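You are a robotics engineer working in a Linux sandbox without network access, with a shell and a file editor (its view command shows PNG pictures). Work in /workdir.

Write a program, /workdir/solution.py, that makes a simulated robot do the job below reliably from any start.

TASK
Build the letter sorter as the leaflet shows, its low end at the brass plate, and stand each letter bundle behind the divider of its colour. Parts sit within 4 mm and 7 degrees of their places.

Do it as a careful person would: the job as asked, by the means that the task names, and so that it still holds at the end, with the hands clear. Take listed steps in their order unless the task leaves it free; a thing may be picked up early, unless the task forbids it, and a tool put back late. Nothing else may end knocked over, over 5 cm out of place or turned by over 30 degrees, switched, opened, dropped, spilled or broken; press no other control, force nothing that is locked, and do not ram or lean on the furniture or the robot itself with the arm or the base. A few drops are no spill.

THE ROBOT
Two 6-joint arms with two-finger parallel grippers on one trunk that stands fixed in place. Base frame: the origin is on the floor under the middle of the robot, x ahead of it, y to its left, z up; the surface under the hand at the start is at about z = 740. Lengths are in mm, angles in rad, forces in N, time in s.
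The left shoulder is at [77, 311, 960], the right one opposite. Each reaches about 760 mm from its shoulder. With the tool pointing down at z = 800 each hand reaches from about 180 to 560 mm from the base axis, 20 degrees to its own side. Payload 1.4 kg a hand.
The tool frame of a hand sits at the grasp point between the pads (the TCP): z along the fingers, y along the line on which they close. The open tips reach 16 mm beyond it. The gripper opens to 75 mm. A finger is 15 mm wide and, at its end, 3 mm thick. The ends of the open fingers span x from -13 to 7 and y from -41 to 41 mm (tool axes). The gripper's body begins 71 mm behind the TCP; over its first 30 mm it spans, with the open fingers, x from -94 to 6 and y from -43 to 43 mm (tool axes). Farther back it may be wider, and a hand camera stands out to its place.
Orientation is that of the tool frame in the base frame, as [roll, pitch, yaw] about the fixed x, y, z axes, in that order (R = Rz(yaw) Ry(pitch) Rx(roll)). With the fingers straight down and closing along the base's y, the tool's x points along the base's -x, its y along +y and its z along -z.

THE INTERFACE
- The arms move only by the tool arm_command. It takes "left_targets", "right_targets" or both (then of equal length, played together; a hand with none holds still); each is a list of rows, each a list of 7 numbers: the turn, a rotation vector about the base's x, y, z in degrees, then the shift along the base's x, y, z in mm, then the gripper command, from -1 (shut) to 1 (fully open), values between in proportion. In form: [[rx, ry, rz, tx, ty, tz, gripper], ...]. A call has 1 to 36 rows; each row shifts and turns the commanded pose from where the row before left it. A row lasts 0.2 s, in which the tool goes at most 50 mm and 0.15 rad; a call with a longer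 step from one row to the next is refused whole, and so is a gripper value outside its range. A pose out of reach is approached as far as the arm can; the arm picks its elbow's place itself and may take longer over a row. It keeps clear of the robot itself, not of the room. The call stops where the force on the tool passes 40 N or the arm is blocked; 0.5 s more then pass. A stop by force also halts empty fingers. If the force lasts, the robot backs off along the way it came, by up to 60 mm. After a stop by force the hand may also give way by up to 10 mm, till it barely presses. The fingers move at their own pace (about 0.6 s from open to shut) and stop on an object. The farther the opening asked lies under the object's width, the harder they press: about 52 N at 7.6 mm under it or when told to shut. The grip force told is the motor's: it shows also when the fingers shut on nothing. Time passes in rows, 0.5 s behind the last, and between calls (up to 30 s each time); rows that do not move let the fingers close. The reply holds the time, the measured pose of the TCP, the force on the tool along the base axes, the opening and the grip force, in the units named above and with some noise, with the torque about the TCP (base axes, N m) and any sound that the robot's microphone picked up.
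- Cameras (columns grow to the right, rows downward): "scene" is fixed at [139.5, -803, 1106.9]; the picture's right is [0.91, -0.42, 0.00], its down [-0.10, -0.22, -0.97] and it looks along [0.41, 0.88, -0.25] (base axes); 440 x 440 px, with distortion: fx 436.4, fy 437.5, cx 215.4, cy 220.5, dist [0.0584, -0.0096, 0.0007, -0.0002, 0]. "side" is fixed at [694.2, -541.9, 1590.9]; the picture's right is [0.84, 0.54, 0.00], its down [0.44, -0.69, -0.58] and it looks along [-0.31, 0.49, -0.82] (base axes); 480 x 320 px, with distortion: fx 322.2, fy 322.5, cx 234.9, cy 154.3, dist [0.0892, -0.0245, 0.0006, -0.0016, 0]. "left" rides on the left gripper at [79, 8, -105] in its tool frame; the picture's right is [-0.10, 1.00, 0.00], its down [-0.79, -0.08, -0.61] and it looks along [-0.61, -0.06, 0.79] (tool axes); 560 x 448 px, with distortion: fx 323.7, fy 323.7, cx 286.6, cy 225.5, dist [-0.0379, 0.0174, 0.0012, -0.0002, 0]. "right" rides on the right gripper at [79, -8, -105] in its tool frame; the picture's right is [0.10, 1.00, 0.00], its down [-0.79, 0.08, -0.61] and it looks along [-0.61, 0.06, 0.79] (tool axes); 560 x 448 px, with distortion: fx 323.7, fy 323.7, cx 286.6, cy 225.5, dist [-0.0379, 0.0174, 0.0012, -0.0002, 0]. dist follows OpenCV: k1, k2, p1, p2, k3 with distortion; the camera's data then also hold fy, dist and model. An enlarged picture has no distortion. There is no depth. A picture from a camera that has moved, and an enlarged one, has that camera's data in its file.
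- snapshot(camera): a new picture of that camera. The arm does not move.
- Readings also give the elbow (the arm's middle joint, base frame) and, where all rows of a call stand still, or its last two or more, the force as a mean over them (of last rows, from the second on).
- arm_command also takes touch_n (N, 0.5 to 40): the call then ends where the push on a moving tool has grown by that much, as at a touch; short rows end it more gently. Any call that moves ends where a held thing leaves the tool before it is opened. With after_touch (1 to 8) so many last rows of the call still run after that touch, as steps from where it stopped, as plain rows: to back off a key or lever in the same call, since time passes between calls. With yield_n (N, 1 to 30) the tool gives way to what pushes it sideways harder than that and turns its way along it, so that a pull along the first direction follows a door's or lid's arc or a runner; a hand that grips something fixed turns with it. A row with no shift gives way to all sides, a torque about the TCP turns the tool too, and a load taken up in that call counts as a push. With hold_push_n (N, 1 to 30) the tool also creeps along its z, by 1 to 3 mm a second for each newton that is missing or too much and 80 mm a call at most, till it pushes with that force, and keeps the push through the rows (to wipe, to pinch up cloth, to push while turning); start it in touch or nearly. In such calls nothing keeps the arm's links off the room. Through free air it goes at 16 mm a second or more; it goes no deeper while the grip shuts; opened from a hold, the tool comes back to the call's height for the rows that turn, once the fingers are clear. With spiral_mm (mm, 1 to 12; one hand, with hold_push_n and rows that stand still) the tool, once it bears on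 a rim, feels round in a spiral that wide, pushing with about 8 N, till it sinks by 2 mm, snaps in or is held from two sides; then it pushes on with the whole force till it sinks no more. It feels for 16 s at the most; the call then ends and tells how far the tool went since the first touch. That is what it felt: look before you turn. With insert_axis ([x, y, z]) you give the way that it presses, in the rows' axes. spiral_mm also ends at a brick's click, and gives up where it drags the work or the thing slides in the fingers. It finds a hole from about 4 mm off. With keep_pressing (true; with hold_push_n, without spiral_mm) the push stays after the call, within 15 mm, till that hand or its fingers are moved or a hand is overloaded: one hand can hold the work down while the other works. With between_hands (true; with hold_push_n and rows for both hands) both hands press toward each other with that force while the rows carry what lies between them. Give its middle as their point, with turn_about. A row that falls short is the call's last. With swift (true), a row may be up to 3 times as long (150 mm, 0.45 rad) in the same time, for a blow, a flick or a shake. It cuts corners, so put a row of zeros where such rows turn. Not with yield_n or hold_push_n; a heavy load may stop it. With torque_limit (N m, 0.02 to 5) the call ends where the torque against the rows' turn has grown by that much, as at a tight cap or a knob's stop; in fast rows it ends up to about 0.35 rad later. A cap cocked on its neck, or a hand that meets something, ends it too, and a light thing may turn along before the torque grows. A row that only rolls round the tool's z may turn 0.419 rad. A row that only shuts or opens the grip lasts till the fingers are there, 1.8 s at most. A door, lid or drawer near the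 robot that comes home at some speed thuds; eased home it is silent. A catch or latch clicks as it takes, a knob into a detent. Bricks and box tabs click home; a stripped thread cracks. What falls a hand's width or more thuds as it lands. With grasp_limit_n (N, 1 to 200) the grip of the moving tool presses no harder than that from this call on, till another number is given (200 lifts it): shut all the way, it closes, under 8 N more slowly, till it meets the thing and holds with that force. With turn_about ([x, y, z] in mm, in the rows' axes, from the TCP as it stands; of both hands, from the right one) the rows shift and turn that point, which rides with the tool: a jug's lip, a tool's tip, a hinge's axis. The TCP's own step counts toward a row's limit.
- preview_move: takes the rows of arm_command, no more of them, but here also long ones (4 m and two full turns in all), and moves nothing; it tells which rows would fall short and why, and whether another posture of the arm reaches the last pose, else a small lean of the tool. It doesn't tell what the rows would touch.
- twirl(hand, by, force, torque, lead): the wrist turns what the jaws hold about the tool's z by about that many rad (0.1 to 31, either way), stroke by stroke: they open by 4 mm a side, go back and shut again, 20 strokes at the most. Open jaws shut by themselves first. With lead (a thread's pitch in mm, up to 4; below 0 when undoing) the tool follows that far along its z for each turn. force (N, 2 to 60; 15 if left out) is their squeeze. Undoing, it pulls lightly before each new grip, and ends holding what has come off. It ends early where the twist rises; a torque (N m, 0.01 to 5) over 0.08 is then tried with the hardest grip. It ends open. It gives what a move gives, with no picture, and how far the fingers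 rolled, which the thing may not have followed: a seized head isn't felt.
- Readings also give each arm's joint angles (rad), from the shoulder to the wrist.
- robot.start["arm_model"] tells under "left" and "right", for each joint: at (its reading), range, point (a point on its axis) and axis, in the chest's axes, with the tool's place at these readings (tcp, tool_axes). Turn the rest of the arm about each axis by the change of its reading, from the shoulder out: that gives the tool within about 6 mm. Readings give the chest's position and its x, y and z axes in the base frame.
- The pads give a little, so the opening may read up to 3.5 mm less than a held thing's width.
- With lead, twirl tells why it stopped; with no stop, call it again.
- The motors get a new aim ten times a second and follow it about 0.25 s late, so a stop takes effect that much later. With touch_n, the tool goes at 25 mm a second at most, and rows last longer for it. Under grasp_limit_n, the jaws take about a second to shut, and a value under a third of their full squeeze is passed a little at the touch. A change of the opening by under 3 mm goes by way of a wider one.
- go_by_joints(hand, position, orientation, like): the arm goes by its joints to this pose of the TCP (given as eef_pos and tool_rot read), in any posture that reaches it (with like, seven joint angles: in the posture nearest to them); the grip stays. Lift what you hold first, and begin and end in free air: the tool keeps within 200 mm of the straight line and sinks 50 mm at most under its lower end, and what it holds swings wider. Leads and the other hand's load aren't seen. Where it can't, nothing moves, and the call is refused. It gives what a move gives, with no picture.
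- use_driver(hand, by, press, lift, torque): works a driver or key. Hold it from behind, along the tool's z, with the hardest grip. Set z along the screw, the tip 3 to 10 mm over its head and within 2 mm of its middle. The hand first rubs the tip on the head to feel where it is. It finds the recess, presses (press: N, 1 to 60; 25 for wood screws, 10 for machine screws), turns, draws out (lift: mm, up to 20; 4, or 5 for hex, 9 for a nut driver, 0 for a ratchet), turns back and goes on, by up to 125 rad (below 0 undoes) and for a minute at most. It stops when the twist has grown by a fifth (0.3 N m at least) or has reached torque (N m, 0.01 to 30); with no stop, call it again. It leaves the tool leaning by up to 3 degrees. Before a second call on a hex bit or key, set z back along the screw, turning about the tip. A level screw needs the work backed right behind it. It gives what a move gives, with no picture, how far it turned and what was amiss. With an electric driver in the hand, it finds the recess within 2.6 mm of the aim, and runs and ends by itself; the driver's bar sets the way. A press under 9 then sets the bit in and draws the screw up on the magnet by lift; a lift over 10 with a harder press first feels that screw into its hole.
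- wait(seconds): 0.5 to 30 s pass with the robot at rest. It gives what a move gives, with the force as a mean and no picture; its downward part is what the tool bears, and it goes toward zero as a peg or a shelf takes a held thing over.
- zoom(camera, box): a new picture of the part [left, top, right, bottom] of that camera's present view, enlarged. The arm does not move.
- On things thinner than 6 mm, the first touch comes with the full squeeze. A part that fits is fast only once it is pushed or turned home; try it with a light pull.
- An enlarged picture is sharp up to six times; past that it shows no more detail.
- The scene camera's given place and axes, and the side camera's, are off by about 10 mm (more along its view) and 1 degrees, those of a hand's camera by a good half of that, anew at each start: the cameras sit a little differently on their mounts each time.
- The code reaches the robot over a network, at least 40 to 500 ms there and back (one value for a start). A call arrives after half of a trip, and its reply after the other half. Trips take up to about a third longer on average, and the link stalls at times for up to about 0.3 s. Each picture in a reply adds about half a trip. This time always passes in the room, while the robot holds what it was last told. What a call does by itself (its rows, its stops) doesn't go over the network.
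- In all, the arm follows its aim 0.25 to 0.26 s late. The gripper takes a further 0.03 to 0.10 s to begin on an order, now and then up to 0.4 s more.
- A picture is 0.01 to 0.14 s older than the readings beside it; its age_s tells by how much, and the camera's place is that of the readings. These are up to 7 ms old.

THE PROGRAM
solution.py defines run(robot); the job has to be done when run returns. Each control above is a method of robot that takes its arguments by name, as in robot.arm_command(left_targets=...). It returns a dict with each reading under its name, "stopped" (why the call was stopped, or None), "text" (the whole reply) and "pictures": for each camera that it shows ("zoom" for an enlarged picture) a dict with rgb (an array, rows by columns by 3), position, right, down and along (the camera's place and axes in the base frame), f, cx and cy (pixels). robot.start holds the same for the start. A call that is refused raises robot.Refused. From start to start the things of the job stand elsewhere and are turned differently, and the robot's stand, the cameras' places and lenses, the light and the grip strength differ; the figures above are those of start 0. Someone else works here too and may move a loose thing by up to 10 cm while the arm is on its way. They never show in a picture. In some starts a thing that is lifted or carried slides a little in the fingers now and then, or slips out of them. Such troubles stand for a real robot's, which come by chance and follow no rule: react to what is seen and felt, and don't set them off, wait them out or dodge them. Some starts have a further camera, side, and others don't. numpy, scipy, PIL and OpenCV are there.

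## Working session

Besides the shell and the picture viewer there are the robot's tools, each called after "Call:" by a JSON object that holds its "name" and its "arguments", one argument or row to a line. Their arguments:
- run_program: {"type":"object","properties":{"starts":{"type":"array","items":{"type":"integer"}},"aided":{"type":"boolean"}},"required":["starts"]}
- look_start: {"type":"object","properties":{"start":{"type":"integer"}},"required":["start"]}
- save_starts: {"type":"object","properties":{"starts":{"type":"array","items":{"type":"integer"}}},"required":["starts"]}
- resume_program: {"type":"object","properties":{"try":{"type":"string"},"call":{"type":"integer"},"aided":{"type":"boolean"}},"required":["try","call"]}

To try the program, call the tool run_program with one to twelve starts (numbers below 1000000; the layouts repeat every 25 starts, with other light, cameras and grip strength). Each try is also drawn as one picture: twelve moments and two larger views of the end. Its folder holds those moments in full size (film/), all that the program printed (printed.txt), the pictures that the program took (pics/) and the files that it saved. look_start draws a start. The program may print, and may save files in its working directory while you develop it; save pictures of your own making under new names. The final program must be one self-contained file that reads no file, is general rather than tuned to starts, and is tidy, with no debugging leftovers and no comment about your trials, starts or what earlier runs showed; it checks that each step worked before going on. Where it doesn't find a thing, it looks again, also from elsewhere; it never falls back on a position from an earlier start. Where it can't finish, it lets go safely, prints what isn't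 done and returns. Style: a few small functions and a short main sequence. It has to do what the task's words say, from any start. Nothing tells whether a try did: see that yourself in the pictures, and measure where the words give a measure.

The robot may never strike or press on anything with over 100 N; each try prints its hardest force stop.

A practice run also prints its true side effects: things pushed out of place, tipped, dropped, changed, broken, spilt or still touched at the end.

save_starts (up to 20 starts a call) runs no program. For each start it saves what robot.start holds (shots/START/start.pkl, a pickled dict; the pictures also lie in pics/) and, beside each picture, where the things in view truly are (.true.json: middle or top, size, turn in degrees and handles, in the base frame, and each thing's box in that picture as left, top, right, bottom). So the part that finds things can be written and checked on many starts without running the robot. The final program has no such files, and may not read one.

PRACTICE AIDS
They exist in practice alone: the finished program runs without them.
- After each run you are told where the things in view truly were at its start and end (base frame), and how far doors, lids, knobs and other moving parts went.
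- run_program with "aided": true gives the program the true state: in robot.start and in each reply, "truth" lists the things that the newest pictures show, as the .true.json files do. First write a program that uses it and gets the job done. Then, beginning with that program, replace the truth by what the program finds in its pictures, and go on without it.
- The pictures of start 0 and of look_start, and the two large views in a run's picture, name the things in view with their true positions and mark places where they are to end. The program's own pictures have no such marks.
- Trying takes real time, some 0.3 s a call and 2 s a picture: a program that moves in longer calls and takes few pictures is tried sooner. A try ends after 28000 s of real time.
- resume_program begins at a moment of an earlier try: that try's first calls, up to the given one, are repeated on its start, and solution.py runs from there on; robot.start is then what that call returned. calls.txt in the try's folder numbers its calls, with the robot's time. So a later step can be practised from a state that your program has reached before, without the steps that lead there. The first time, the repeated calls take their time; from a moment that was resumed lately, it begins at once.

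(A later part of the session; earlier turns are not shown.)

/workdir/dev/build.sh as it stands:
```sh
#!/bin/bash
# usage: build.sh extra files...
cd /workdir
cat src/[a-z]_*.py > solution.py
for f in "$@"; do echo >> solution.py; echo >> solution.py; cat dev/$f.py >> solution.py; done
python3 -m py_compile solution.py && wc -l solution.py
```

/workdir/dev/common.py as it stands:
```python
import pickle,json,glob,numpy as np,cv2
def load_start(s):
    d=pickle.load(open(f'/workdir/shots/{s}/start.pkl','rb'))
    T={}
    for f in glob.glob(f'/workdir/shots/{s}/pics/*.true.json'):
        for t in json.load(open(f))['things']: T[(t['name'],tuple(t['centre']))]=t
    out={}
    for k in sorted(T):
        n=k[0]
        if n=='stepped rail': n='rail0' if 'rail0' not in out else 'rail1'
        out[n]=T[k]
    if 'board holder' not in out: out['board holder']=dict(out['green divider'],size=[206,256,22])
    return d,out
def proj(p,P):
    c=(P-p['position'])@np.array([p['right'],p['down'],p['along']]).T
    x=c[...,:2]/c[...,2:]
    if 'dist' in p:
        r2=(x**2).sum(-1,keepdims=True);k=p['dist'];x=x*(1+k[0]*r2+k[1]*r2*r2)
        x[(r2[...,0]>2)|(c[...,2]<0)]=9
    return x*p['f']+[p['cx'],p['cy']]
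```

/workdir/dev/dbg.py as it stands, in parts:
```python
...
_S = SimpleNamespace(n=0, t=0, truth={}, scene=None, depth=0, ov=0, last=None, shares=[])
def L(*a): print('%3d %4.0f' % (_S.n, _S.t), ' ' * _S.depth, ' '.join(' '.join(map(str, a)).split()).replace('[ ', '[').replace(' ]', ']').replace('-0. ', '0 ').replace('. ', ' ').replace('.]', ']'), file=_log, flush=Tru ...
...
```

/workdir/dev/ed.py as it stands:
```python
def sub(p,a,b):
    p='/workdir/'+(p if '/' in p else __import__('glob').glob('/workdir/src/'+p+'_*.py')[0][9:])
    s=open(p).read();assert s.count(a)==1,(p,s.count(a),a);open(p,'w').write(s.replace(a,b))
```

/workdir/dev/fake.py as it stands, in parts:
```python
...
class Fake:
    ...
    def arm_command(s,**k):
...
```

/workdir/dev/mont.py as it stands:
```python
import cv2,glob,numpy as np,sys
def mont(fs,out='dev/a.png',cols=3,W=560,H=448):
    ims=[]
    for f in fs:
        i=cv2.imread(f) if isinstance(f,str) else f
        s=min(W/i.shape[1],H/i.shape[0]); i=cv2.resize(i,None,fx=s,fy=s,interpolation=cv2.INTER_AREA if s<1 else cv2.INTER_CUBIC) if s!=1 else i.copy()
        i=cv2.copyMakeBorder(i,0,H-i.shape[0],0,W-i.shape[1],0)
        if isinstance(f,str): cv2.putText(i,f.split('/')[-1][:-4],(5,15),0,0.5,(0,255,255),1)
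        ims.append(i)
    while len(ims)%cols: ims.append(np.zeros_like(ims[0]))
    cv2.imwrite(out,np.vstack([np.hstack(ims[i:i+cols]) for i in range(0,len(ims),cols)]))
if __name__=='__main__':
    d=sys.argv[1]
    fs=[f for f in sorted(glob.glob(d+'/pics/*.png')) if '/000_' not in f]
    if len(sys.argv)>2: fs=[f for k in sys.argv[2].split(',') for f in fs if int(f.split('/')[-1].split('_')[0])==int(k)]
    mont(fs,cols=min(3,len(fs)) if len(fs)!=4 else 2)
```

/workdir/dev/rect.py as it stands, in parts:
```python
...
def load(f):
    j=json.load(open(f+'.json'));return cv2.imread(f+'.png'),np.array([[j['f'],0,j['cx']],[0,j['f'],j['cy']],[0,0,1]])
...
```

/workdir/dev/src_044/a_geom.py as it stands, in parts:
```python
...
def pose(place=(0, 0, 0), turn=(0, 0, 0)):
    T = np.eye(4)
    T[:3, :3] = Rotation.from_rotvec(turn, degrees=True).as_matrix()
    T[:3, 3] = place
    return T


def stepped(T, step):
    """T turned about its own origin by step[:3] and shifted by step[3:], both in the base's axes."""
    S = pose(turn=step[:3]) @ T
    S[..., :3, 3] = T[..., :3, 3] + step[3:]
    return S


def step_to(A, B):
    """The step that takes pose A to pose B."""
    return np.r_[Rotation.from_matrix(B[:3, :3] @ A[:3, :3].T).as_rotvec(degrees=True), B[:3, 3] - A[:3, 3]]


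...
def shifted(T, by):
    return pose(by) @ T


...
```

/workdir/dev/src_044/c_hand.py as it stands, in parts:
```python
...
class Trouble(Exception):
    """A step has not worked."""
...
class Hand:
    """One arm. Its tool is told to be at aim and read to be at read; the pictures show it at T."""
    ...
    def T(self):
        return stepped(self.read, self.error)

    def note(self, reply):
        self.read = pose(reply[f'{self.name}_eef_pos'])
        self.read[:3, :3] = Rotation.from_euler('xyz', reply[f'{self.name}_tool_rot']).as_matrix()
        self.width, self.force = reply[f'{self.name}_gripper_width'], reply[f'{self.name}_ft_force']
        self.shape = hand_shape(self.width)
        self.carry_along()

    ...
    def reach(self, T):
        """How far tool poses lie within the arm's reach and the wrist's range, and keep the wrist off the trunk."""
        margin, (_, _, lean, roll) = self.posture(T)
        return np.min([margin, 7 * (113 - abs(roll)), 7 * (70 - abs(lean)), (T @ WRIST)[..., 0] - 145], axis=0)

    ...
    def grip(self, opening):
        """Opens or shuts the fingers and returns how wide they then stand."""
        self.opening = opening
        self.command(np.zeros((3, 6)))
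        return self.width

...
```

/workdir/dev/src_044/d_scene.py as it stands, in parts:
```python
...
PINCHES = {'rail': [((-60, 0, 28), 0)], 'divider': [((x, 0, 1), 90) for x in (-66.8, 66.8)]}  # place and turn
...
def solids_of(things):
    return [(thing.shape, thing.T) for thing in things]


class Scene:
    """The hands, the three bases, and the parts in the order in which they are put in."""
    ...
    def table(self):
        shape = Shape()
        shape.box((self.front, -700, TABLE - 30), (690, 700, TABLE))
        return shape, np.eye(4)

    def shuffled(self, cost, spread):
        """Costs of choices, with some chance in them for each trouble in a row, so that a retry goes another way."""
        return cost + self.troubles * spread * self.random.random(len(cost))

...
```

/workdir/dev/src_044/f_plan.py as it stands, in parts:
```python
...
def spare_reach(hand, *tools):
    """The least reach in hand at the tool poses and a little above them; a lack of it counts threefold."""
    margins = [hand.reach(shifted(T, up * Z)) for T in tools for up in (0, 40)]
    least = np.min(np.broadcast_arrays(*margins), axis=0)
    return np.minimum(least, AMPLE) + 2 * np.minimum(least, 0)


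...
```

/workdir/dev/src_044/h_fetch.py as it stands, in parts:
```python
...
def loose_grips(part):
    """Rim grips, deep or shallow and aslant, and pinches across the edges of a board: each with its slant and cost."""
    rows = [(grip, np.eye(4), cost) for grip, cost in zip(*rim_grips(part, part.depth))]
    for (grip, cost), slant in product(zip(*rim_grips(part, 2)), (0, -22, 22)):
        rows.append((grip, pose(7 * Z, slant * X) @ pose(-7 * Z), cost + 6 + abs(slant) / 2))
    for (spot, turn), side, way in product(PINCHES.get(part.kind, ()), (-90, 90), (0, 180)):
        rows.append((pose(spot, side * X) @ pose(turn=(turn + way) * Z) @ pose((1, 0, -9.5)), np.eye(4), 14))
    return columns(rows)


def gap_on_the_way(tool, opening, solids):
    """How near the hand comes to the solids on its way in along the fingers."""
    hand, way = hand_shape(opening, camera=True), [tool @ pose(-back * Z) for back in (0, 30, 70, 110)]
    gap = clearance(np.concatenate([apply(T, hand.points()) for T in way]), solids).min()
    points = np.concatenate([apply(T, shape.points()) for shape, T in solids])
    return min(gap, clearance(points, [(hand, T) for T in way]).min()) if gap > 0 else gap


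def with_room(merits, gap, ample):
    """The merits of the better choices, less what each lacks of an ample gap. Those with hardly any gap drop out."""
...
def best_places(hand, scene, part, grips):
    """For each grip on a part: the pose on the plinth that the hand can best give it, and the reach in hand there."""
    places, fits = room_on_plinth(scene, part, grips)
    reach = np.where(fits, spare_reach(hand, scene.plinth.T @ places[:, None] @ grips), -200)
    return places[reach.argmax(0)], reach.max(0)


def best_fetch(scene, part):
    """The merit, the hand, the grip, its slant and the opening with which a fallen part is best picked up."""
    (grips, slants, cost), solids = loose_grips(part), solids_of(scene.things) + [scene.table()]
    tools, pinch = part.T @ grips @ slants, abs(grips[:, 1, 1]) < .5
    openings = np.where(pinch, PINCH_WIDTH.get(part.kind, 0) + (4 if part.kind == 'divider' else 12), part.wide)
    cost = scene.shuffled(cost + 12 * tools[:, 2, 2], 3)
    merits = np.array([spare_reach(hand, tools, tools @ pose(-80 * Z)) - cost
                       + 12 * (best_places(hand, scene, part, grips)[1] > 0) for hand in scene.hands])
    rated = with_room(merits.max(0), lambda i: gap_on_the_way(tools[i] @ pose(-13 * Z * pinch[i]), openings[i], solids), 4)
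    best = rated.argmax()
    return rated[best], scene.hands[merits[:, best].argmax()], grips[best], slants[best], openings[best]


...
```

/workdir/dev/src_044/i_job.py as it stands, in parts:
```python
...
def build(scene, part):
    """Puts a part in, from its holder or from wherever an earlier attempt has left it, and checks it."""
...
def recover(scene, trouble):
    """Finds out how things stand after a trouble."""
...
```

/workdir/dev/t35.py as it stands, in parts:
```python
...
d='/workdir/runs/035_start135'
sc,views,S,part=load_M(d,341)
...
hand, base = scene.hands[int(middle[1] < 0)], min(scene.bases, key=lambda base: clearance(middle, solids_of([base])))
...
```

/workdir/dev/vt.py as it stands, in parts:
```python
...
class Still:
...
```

Call:
{"name": "run_program", "arguments": {
  "starts": [157],
  "aided": true
}}

```text
start 157: the program ran to its end; ended at 699 s after 421 calls; force stops 0; side effects: none; picture: runs/045_start157/film.png
truly, at the start (base frame, mm): sorter plinth middle [504.0, -29.0, 752.0], turned -95.0 degrees; stepped rail middle [526.0, 211.0, 797.0], turned -88.0 degrees; stepped rail middle [563.0, 212.0, 797.0], turned -88.0 degrees; green divider middle [452.0, 209.0, 794.0], turned -88.0 degrees; yellow divider middle [341.0, 206.0, 794.0], turned -88.0 degrees; red divider middle [489.0, 210.0, 794.0], turned -88.0 degrees; blue divider middle [378.0, 207.0, 794.0], turned -88.0 degrees; black divider middle [415.0, 208.0, 794.0], turned -88.0 degrees; green letter bundle middle [568.0, -279.0, 793.0], turned -104.0 degrees; yellow letter bundle middle [455.0, -252.0, 793.0], turned -104.0 degrees; red letter bundle middle [624.0, -293.0, 793.0], turned -104.0 degrees; blue letter bundle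 middle [512.0, -265.0, 793.0], turned -104.0 degrees; letter holder middle [540.0, -272.0, 753.0], turned -104.0 degrees; board holder middle [452.0, 209.0, 751.0], turned -88.0 degrees
truly, at the end (base frame, mm): sorter plinth middle [394.0, -16.0, 752.0], turned -97.0 degrees; stepped rail middle [389.0, -66.0, 799.0], turned -7.0 degrees; stepped rail middle [401.0, 33.0, 799.0], turned -7.0 degrees; green divider middle [315.0, -7.0, 812.0], turned -97.0 degrees; yellow divider middle [355.0, -12.0, 826.0], turned -97.0 degrees; red divider middle [395.0, -17.0, 840.0], turned -97.0 degrees; blue divider middle [434.0, -21.0, 854.0], turned -97.0 degrees; black divider middle [474.0, -25.0, 868.0], turned -97.0 degrees; green letter bundle middle [335.0, -10.0, 851.0], turned -97.0 degrees; yellow letter bundle middle [373.0, -14.0, 865.0], turned -96.0 degrees; red letter bundle middle [415.0, -18.0, 879.0], turned -97.0 degrees; blue letter bundle middle [455.0, -24.0, 893.0], turned -97.0 degrees; board holder middle [452.0, 209.0, 751.0], turned -89.0 degrees; letter holder middle [547.0, -270.0, 753.0], turned -103.0 degrees
Trouble: the black divider has not gone in.
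The sorter is built and filled.
calls 421 t 699.1 cpu 83
```

```bash
cd /workdir; grep -n -A14 'build second rail' runs/045_start157/log.txt | cut -c1-130; grep 'put second' runs/045_start157/log.txt; cat dev/s_y.py; ls runs/044_start157/pics | grep png | sed -n 38,48p
```

```text
92: 75  125  build second rail
93- 76  132   follow l 24 -> [529 151.4 893.1] lag [0.3 0 -0.5 -1.2 -0.2 -1.9] F [-1 -1 0]
94- 77  135   follow r 12 -> [229.6 -270.5 1000.4] lag [0.1 0.4 0.3 -3 1.2 -0.8] F [0 0 0]
95- 77  135   take left second rail x 60 lean 30
96- 78  135    sight l board 0.76 (7 7 8 6 7 6 0) e [-1.6 -3.8 -0.2 -4.8 -6.7 2.9] err [-2.3 -5] -0.6
97- 79  137    follow l 2 -> [524.8 147.5 873.2] lag [0.2 -0.1 0.3 -0.5 -1.3 1.2] F [1 1 -0]
98- 80  137    sight l board 0.79 (7 8 8 5 8 6 0) e [-1.3 -3.5 -0.2 -5.1 -6.5 2] err [-4.7 -5.8] -0.6
99- 81  139    follow l 2 -> [523.6 145.8 874.1] lag [0.2 0 0.3 -1 -2 1.3] F [0 1 0]
100- 82  139    sight l board 0.77 (7 8 7 5 8 6 0) e [-1.3 -3.6 -0.2 -5 -6.5 2.3] err [-4.5 -5.7] -0.5
101- 83  142    follow l 4 -> [523.5 143.1 814.6] lag [0.1 0 0.4 -1.5 -0.2 0.6] F [0 0 -0]
102- 84  143    grip l 0 -> 5.3
103- 84  143   take width 5.3 off [-0.2 -0.1 0 -1.2 0.2 0]
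104- 85  146   follow l 2 -> [522.8 143.3 836.4] lag [0.1 -0.1 0.4 -0.8 -0.4 3.8] F [1 0 -0]
105- 86  146   sight r plinth 0.89 (9 8) e [-0.6 -1.6 2.3 0.9 -1.7 1.5] err [-1.8 -1.4] 0.7
106- 86  146   put second rail
 86  146   put second rail
def resumed(robot, scene):
    for part in scene.parts[6:8]: persist(build, scene, part)
    withdraw(scene)
103_zoom.png
106_zoom.png
110_zoom.png
111_zoom.png
113_zoom.png
116_zoom.png
120_zoom.png
121_zoom.png
123_zoom.png
126_zoom.png
130_zoom.png
```

```bash
cd /workdir; cat > dev/s_z.py <<'E'
def tries(scene, part, n=3):
    last = None
    for scene.troubles in range(n):
        try:
            if last: recover(scene, last)
            return build(scene, part)
        except Trouble as t: print(t); last = t
def resumed(robot, scene):
    recover(scene, Trouble('x')); tries(scene, scene.parts[1], 3)
E
python3 dev/mkres.py runs/045_start157 86 dev/s_z.py
```

```text
1935 solution.py
runs/045_start157/st_086_s.pkl
```

Call:
{"name": "resume_program", "arguments": {
  "try": "044_start157",
  "call": 76,
  "aided": true
}}

```text
start 157: the program ran to its end; ended at 209 s after 24 calls; force stops 0; side effects: none; picture: runs/046_start157/film.png
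truly, at the start (base frame, mm): sorter plinth middle [504.0, -29.0, 752.0], turned -95.0 degrees; stepped rail middle [526.0, 211.0, 797.0], turned -88.0 degrees; stepped rail middle [563.0, 212.0, 797.0], turned -88.0 degrees; green divider middle [452.0, 209.0, 794.0], turned -88.0 degrees; yellow divider middle [341.0, 206.0, 794.0], turned -88.0 degrees; red divider middle [489.0, 210.0, 794.0], turned -88.0 degrees; blue divider middle [378.0, 207.0, 794.0], turned -88.0 degrees; black divider middle [415.0, 208.0, 794.0], turned -88.0 degrees; green letter bundle middle [568.0, -279.0, 793.0], turned -104.0 degrees; yellow letter bundle middle [455.0, -252.0, 793.0], turned -104.0 degrees; red letter bundle middle [624.0, -293.0, 793.0], turned -104.0 degrees; blue letter bundle middle [512.0, -265.0, 793.0], turned -104.0 degrees; letter holder middle [540.0, -272.0, 753.0], turned -104.0 degrees; board holder middle [452.0, 209.0, 751.0], turned -88.0 degrees
truly, at the end (base frame, mm): sorter plinth middle [393.0, -15.0, 752.0], turned -96.0 degrees; stepped rail middle [574.0, 211.0, 765.0], turned -88.0 degrees; stepped rail middle [399.0, 34.0, 799.0], turned -6.0 degrees; green divider middle [452.0, 209.0, 794.0], turned -88.0 degrees; yellow divider middle [341.0, 206.0, 794.0], turned -88.0 degrees; red divider middle [489.0, 210.0, 794.0], turned -88.0 degrees; blue divider middle [378.0, 207.0, 794.0], turned -88.0 degrees; black divider middle [415.0, 208.0, 794.0], turned -88.0 degrees; green letter bundle middle [568.0, -279.0, 793.0], turned -104.0 degrees; yellow letter bundle middle [455.0, -252.0, 793.0], turned -104.0 degrees; red letter bundle middle [624.0, -293.0, 793.0], turned -104.0 degrees; blue letter bundle middle [512.0,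 -265.0, 793.0], turned -104.0 degrees; board holder middle [452.0, 209.0, 751.0], turned -88.0 degrees; letter holder middle [540.0, -272.0, 753.0], turned -104.0 degrees
the second rail lies where it cannot be gripped
the second rail lies where it cannot be gripped
the second rail lies where it cannot be gripped
calls 110 t 208.8 cpu 24
```

```bash
cd /workdir; grep -v -e ' follow ' -e ' grip ' runs/046_start157/log.txt | cut -c1-200 | head -24; ls runs/046_start157 | grep _m
```

```text
 86    0  recover
 86    0  build second rail
 86    0   retrieve
 86    0    locate
 89  150     sight l plinth 0.88 (8 9) e [-0.6 -3.7 -0.2 -4.9 -5.3 1.4] err [-0.8 0.2] -0.2
 90  150     sight l board 0.86 (6 8 9 9 9 0) e [-1 -3.1 -0.2 -5.7 -6 -0.1] err [-4.3 -0.6] -0.2
 94  159     make_out 3
 94  159     make_out None mid [568.6 210.4 765.7] y [0 0 -10] z [10 0.4 0] true [574.0, 211.0, 765.0] tilt 90
 94  159    best_fetch -inf right at [-74 0 32] z [0 0 10] y [0 10 0] slant 0.0 open 24 world at [548.6 283.7 765.4] z [10 0 0] y [0 0 -10] [63 -87 -63 87]
 94  159    push_to_rim
 94  159     !! push_to_rim the second rail lies where it cannot be gripped
 94  159    !! retrieve the second rail lies where it cannot be gripped
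 94  159   !! build the second rail lies where it cannot be gripped
 94  159  recover
 94  159  build second rail
 94  159   retrieve
 94  159    locate
 97  171     sight l plinth 0.85 (9 8) e [-0.6 -3.9 -0.2 -4.5 -5.3 2.3] err [-3.2 -4] -0.4
 98  171     sight l board 0.91 (8 7 7 9 9 0) e [-1 -3.7 -0.2 -4.8 -5.9 1.1] err [-3.2 -5.5] -0.5
102  183     make_out 3
102  183     make_out None mid [569.9 205.1 765.3] y [0.1 0 -10] z [10 0.3 0.1] true [574.0, 211.0, 765.0] tilt 90
102  183    best_fetch -inf right at [-74 0 32] z [0 0 10] y [0 10 0] slant 0.0 open 24 world at [550.3 278.5 765.1] z [10 0 0] y [0 0 -10] [63 -88 -63 87]
102  183    push_to_rim
102  183     !! push_to_rim the second rail lies where it cannot be gripped
ov_094_m0.jpg
ov_094_m1.jpg
ov_094_m2.jpg
ov_102_m0.jpg
ov_102_m1.jpg
ov_102_m2.jpg
ov_110_m0.jpg
ov_110_m1.jpg
ov_110_m2.jpg
st_094_m.pkl
st_102_m.pkl
st_110_m.pkl
```

```bash
cd /workdir/dev; cat > t41.py <<'E'
from vt import *
def load_m(d,n):
    S=pickle.load(open(d+'/st_%03d_m.pkl'%n,'rb'));sc=Scene(Still(int(d.split('start')[-1])));by={t.name:t for t in sc.things}
    for t in sc.things: t.T,t.base,t.seat,t.place=S['T'][t.name],by.get(S['base'][t.name]),S['seat'][t.name],S['place'][t.name]
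    for h in sc.hands:
        H=S['hands'][h.name];h.read,h.mount=H['read'],H['mount'];h.error=step_to(h.read,H['T'])
    sc.front=S['front'];return sc
if __name__=='__main__':
  for n in (94,102):
    sc=load_m('/workdir/runs/046_start157',n);part=sc.parts[1]
    (grips, slants, cost), solids = loose_grips(part), solids_of(sc.things) + [sc.table()]
    tools, pinch = part.T @ grips @ slants, abs(grips[:, 1, 1]) < .5
    for i in np.nonzero(pinch)[0][:2]:
        h=sc.hands[0]
        print(tools[i][:3,3],tools[i][:3,2],tools[i][:3,0],spare_reach(h,tools[i],tools[i]@pose(-80*Z)),[h.reach(shifted(tools[i],u*Z)).round() for u in (0,40,80,120)],gap_on_the_way(tools[i]@pose(-13*Z),68,solids))
E
python3 t41.py
```

```text
[545.17 268.57 774.94] [ 0. -0. -1.] [ 0.04 -1.    0.  ] -86.98305662277038 [26.0, 20.0, 11.0, -30.0] 0.9682211041833853
[545.09 270.57 774.93] [ 0. -0. -1.] [-0.04  1.   -0.  ] -158.29380787127812 [18.0, 12.0, -2.0, -53.0] 1.1209173955500091
[546.76 263.38 774.56] [ 0.01 -0.   -1.  ] [ 0.03 -1.    0.  ] -91.81410356415617 [25.0, 19.0, 10.0, -33.0] 1.714419959519887
[546.69 265.38 774.56] [ 0.01 -0.   -1.  ] [-0.03  1.   -0.  ] -158.28265126717528 [16.0, 10.0, -5.0, -53.0] 1.7703084346775313
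```

```bash
cd /workdir; cat dev/drops2.py dev/moved.py dev/quick.py; grep -h DROP runs/*/printed.txt | wc -l; for f in $(grep -l 'left the tool' runs/*/printed.txt); do d=$(dirname $f); grep -q -e '_drop' -e '_STATE' $d/solution.py || echo $d $(grep -e DROP -e 'left the tool' $f | tr '\n' ' ' | sed 's/Trouble: the [a-z]* hand was stopped in//g; s/the held thing left the tool//g' | cut -c1-200) $(tail -2 $f | grep -c 'is built'); done
```

```text
# ---- practice drops at a random row of the carry
_D = SimpleNamespace(done=set(), rng=None, which=None)
_command0 = Hand.command
def _command(hand, steps):
    sc = _S.scene
    if hand.part and not hand.part.fallen and len(steps) > 11 and hand.opening == 0:
        if _D.rng is None:
            _D.rng = np.random.default_rng(int(abs(sc.plinth.T[0, 3] * 1e4)))
            _D.which = [int(_D.rng.integers(0, 5))] * 1 + [2 + int(_D.rng.integers(0, 5)), 7 + int(_D.rng.integers(0, 4)), 7 + int(_D.rng.integers(0, 4))]
            _D.which = _D.which[int(_D.which[0] > 1):]
        i = sc.parts.index(hand.part)
        if i in _D.which and i not in _D.done:
            _D.done.add(i); k = int(_D.rng.integers(4, len(steps) - 1)); steps = list(steps)
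            op = [0] * k + [hand.width + 10] * 2
            rows = [[*map(float, s), o / 37.5 - 1] for s, o in zip(steps, op)]
            hand.note(hand.robot.arm_command(**{hand.name + '_targets': rows}))
            for s in steps[:k + 2]: hand.aim = stepped(hand.aim, s)
            hand.grip(0); print('PRACTICE DROP', _S.n, hand.part.name, 'row', k, 'of', len(steps)); L('PRACTICE DROP', hand.part.name)
            raise Trouble('dropped')
    return _command0(hand, steps)
Hand.command = _command
# ---- practice: the belief about a base is off, as if someone had moved it
_M = SimpleNamespace(done=set(), rng=np.random.default_rng(int(_t.time())))
def _nudge(scene, base, key):
    if key in _M.done: return
    _M.done.add(key); a = _M.rng.uniform(0, 6.3); r = _M.rng.uniform(25, 100)
    step = np.array([0, 0, _M.rng.uniform(-15, 15), r * np.cos(a), r * np.sin(a), 0])
    scene.move(base, stepped(base.T, step)); print('NUDGE', _S.n, base.name, step[2:5].round()); L('NUDGE', base.name, step)
_approach0, _put0 = approach, put
def approach(hand, scene, thing, grip):
    if thing.name in ('second rail', 'red divider', 'blue bundle', 'plinth'):
        _nudge(scene, thing.base or thing, thing.name)
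    return _approach0(hand, scene, thing, grip)
def put(hand, scene):
    if hand.part.name in ('first rail', 'blue divider', 'green bundle'): _nudge(scene, scene.plinth, 'put' + hand.part.name)
    return _put0(hand, scene)
# ---- practice: drop, retrieve and put back, without building
def _quick(robot):
    scene = Scene(robot)
    persist(survey, scene)
    rng = np.random.default_rng(int(abs(scene.plinth.T[0, 3] * 1000)))
    def pick(scene, part):
        if part.fallen: retrieve(scene, part)
        if not scene.hand_with(part):
            arrange_holder(scene, part)
            hand = scene.hand_for(part); grip, _ = best_way(scene, part)
            approach(hand, scene, part, grip)
            hand.hold = take(hand, scene, part, grip); hand.part, part.base = part, None
            hand.go(shifted(hand.T, 25 * Z), pace=6)
    def arrange_holder(scene, part):
        if part.base.T[0, 3] > 500 and can_slide(scene, part.base, step := np.array([0, 0, 0, 470 - part.base.T[0, 3], 0, 0])): slide(scene, part.base, step)
    def back(scene, part):
        if part.fallen: retrieve(scene, part)
        if scene.hand_with(part): put_back(scene.hand_with(part), scene)
    for i in QUICK:
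        part = scene.parts[i]
        persist(pick, scene, part); hand = scene.hand_with(part)
        way = unit((scene.plinth.T[:3, 3] - hand.T[:3, 3]) * (1, 1, 0))
        hand.go(hand.raised(hand.T, scene.headroom()), pace=30)
        step = np.r_[rng.normal(0, 1, 3) * (.5, .5, 2), way * rng.uniform(0, 10) + rng.normal(0, 6, 3) * (1, 1, 0)]
        hand.opening = hand.width + 8
        with suppress(Trouble): hand.command([step] * 3)
        hand.grip(0); print('PRACTICE DROP', _S.n, part.name); L('PRACTICE DROP', part.name)
        recover(scene, None)
        try:
            for scene.troubles in range(4):
                try:
                    if scene.troubles: recover(scene, last)
                    back(scene, part); break
                except Trouble as e: print(' ', e); last = e
            else: print('FAILED', part.name); part.T = part.T; continue
        finally: pass
        if part is not scene.parts[QUICK[-1]] and KEEP_OUT: pass
    withdraw(scene)
KEEP_OUT = False
QUICK = [8, 9, 7, 10, 1, 0]
_run = _quick
54
runs/014_start0 Trying again: the right hand was stopped: stopped in row 8 (right hand): ; the commanded pose is now the measured one. 0
runs/014_start12 Trying again: the left hand was stopped: stopped in row 10 (left hand): ; the commanded pose is now the measured one. 0
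runs/020_start14 DROP 216 [('green divider', array([437., 265., 831.]))] stopped in row 12 Trying again: the left hand was stopped in row 12 (left hand): . 0
runs/020_start18 DROP 123 [('blue divider', array([362., 181., 830.]))] stopped in row 15 Trying again: the left hand was stopped in row 15 (left hand): . 0
runs/026_start49 DROP 210 [('yellow divider', array([345., 196., 832.]))] stopped in row 12 row 12 (left hand): . 1
runs/027_start50 DROP 184 [('second rail', array([502., 205., 835.]))] stopped in row 10 row 10 (left hand): . DROP 503 [('blue bundle', array([ 464., -274., 847.]))] stopped in row 8 ( row 8 (right hand): . 1
runs/028_start93 DROP 64 [('first rail', array([375., 40., 915.]))] stopped in row 13 row 13 (left hand): . 1
runs/030_start134 DROP 65 [('first rail', array([318., -12., 915.]))] stopped in row 9 ( row 9 (left hand): . 1
runs/030_start135 DROP 313 [('green bundle', array([ 472., -287., 846.]))] stopped in row 9 ( row 9 (right hand): . 0
runs/044_start155 row 14 (left hand): . 1
runs/044_start157 row 15 (left hand): . 0
```

```bash
cd /workdir/dev; cat > e41.py <<'E'
from ed import sub
sub('h','''    for (spot, turn), side, way in product(PINCHES.get(part.kind, ()), (-90, 90), (0, 180)):
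        rows.append((pose(spot, side * X) @ pose(turn=(turn + way) * Z) @ pose((1, 0, -9.5)), np.eye(4), 14))
''','''    for (spot, turn), side, way in product(PINCHES.get(part.kind, ()), (-90, 90), (0, 180)):
        rows.append((pose(spot, side * X) @ pose(turn=(turn + way) * Z) @ pose((1, 0, -9.5)), np.eye(4), 14))
''')
sub('h','''    cost = scene.shuffled(cost + 12 * tools[:, 2, 2], 3)
    merits = np.array([spare_reach(hand, tools, tools @ pose(-80 * Z)) - cost
                       + 12 * (best_places(hand, scene, part, grips)[1] > 0) for hand in scene.hands])
    rated = with_room(merits.max(0), lambda i: gap_on_the_way(tools[i] @ pose(-13 * Z * pinch[i]), openings[i], solids), 4)
    best = rated.argmax()
''','''    cost, backed = scene.shuffled(cost + 12 * tools[:, 2, 2], 3), np.where(pinch[:, None, None], tools, tools @ pose(-70 * Z))
    merits = np.array([spare_reach(hand, tools, backed) - cost
                       + 12 * (best_places(hand, scene, part, grips)[1] > 0) for hand in scene.hands])

    def gap(index):  # the more attempts have failed, the tighter a fit will do
        return gap_on_the_way(tools[index] @ pose(-13 * Z * pinch[index]), openings[index], solids) + min(scene.troubles, 2.5)

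    rated = with_room(merits.max(0) + 10 * scene.troubles, gap, 4)
    best = rated.argmax()
''')
E
python3 e41.py; cd ..; python3 dev/mkres.py runs/045_start157 86 dev/s_z.py
cat > dev/drops3.py <<'E'
# ---- practice drops early in the carry, for each part from a random one on
_D = SimpleNamespace(done=set(), rng=None, first=None)
_command0 = Hand.command
def _command(hand, steps):
    sc = _S.scene
    if hand.part and not hand.part.fallen and len(steps) > 11 and hand.opening == 0:
        if _D.rng is None:
            _D.rng = np.random.default_rng(int(abs(sc.plinth.T[0, 3] * 1e4)))
            _D.first = int(_D.rng.choice([0, 0, 1, 3, 4, 5, 6, 7, 7, 9]))
        i = sc.parts.index(hand.part)
        if i >= _D.first and i not in _D.done:
            _D.done.add(i); k = int(_D.rng.integers(1, 8)); steps = list(steps)
            op = [0] * k + [hand.width + 10] * 2
            rows = [[*map(float, s), o / 37.5 - 1] for s, o in zip(steps, op)]
            hand.note(hand.robot.arm_command(**{hand.name + '_targets': rows}))
            for s in steps[:k + 2]: hand.aim = stepped(hand.aim, s)
            hand.grip(0); print('PD', _S.n, hand.part.name, k); L('PRACTICE DROP', hand.part.name)
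            raise Trouble('dropped')
    return _command0(hand, steps)
Hand.command = _command
import builtins as _bi
_P = []
def print(*a, **k):
    s = ' '.join(map(str, a))
    if k or not ('dropped' in s or _P[-1:] == [s] or s.startswith('Not in')): _bi.print(s.replace('Trouble: the ', ' ') if not k else s, **k)
    if not k: _P.append(s)
E
```

```text
1939 solution.py
runs/045_start157/st_086_s.pkl
```

Call:
{"name": "resume_program", "arguments": {
  "try": "044_start157",
  "call": 76,
  "aided": true
}}

```text
start 157: the program ran to its end; ended at 169 s after 17 calls; force stops 0; side effects: none; picture: runs/047_start157/film.png
truly, at the start (base frame, mm): sorter plinth middle [504.0, -29.0, 752.0], turned -95.0 degrees; stepped rail middle [526.0, 211.0, 797.0], turned -88.0 degrees; stepped rail middle [563.0, 212.0, 797.0], turned -88.0 degrees; green divider middle [452.0, 209.0, 794.0], turned -88.0 degrees; yellow divider middle [341.0, 206.0, 794.0], turned -88.0 degrees; red divider middle [489.0, 210.0, 794.0], turned -88.0 degrees; blue divider middle [378.0, 207.0, 794.0], turned -88.0 degrees; black divider middle [415.0, 208.0, 794.0], turned -88.0 degrees; green letter bundle middle [568.0, -279.0, 793.0], turned -104.0 degrees; yellow letter bundle middle [455.0, -252.0, 793.0], turned -104.0 degrees; red letter bundle middle [624.0, -293.0, 793.0], turned -104.0 degrees; blue letter bundle middle [512.0, -265.0, 793.0], turned -104.0 degrees; letter holder middle [540.0, -272.0, 753.0], turned -104.0 degrees; board holder middle [452.0, 209.0, 751.0], turned -88.0 degrees
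truly, at the end (base frame, mm): sorter plinth middle [393.0, -15.0, 752.0], turned -96.0 degrees; stepped rail middle [388.0, -65.0, 799.0], turned -6.0 degrees; stepped rail middle [399.0, 34.0, 799.0], turned -6.0 degrees; green divider middle [452.0, 209.0, 794.0], turned -88.0 degrees; yellow divider middle [341.0, 206.0, 794.0], turned -88.0 degrees; red divider middle [489.0, 210.0, 794.0], turned -88.0 degrees; blue divider middle [378.0, 207.0, 794.0], turned -88.0 degrees; black divider middle [415.0, 208.0, 794.0], turned -88.0 degrees; green letter bundle middle [568.0, -279.0, 793.0], turned -104.0 degrees; yellow letter bundle middle [455.0, -252.0, 793.0], turned -104.0 degrees; red letter bundle middle [624.0, -293.0, 793.0], turned -104.0 degrees; blue letter bundle middle [512.0, -265.0, 793.0], turned -104.0 degrees; letter holder middle [540.0, -272.0, 753.0], turned -104.0 degrees; board holder middle [452.0, 209.0, 751.0], turned -88.0 degrees; sorter leaflet middle [829.0, -81.0, 873.0], turned -95.0 degrees
calls 103 t 168.2 cpu 5
```

```bash
cd /workdir; grep -c retrieve runs/047_start157/log.txt; dev/build.sh dbg drops3
```

```text
0
1929 solution.py
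```

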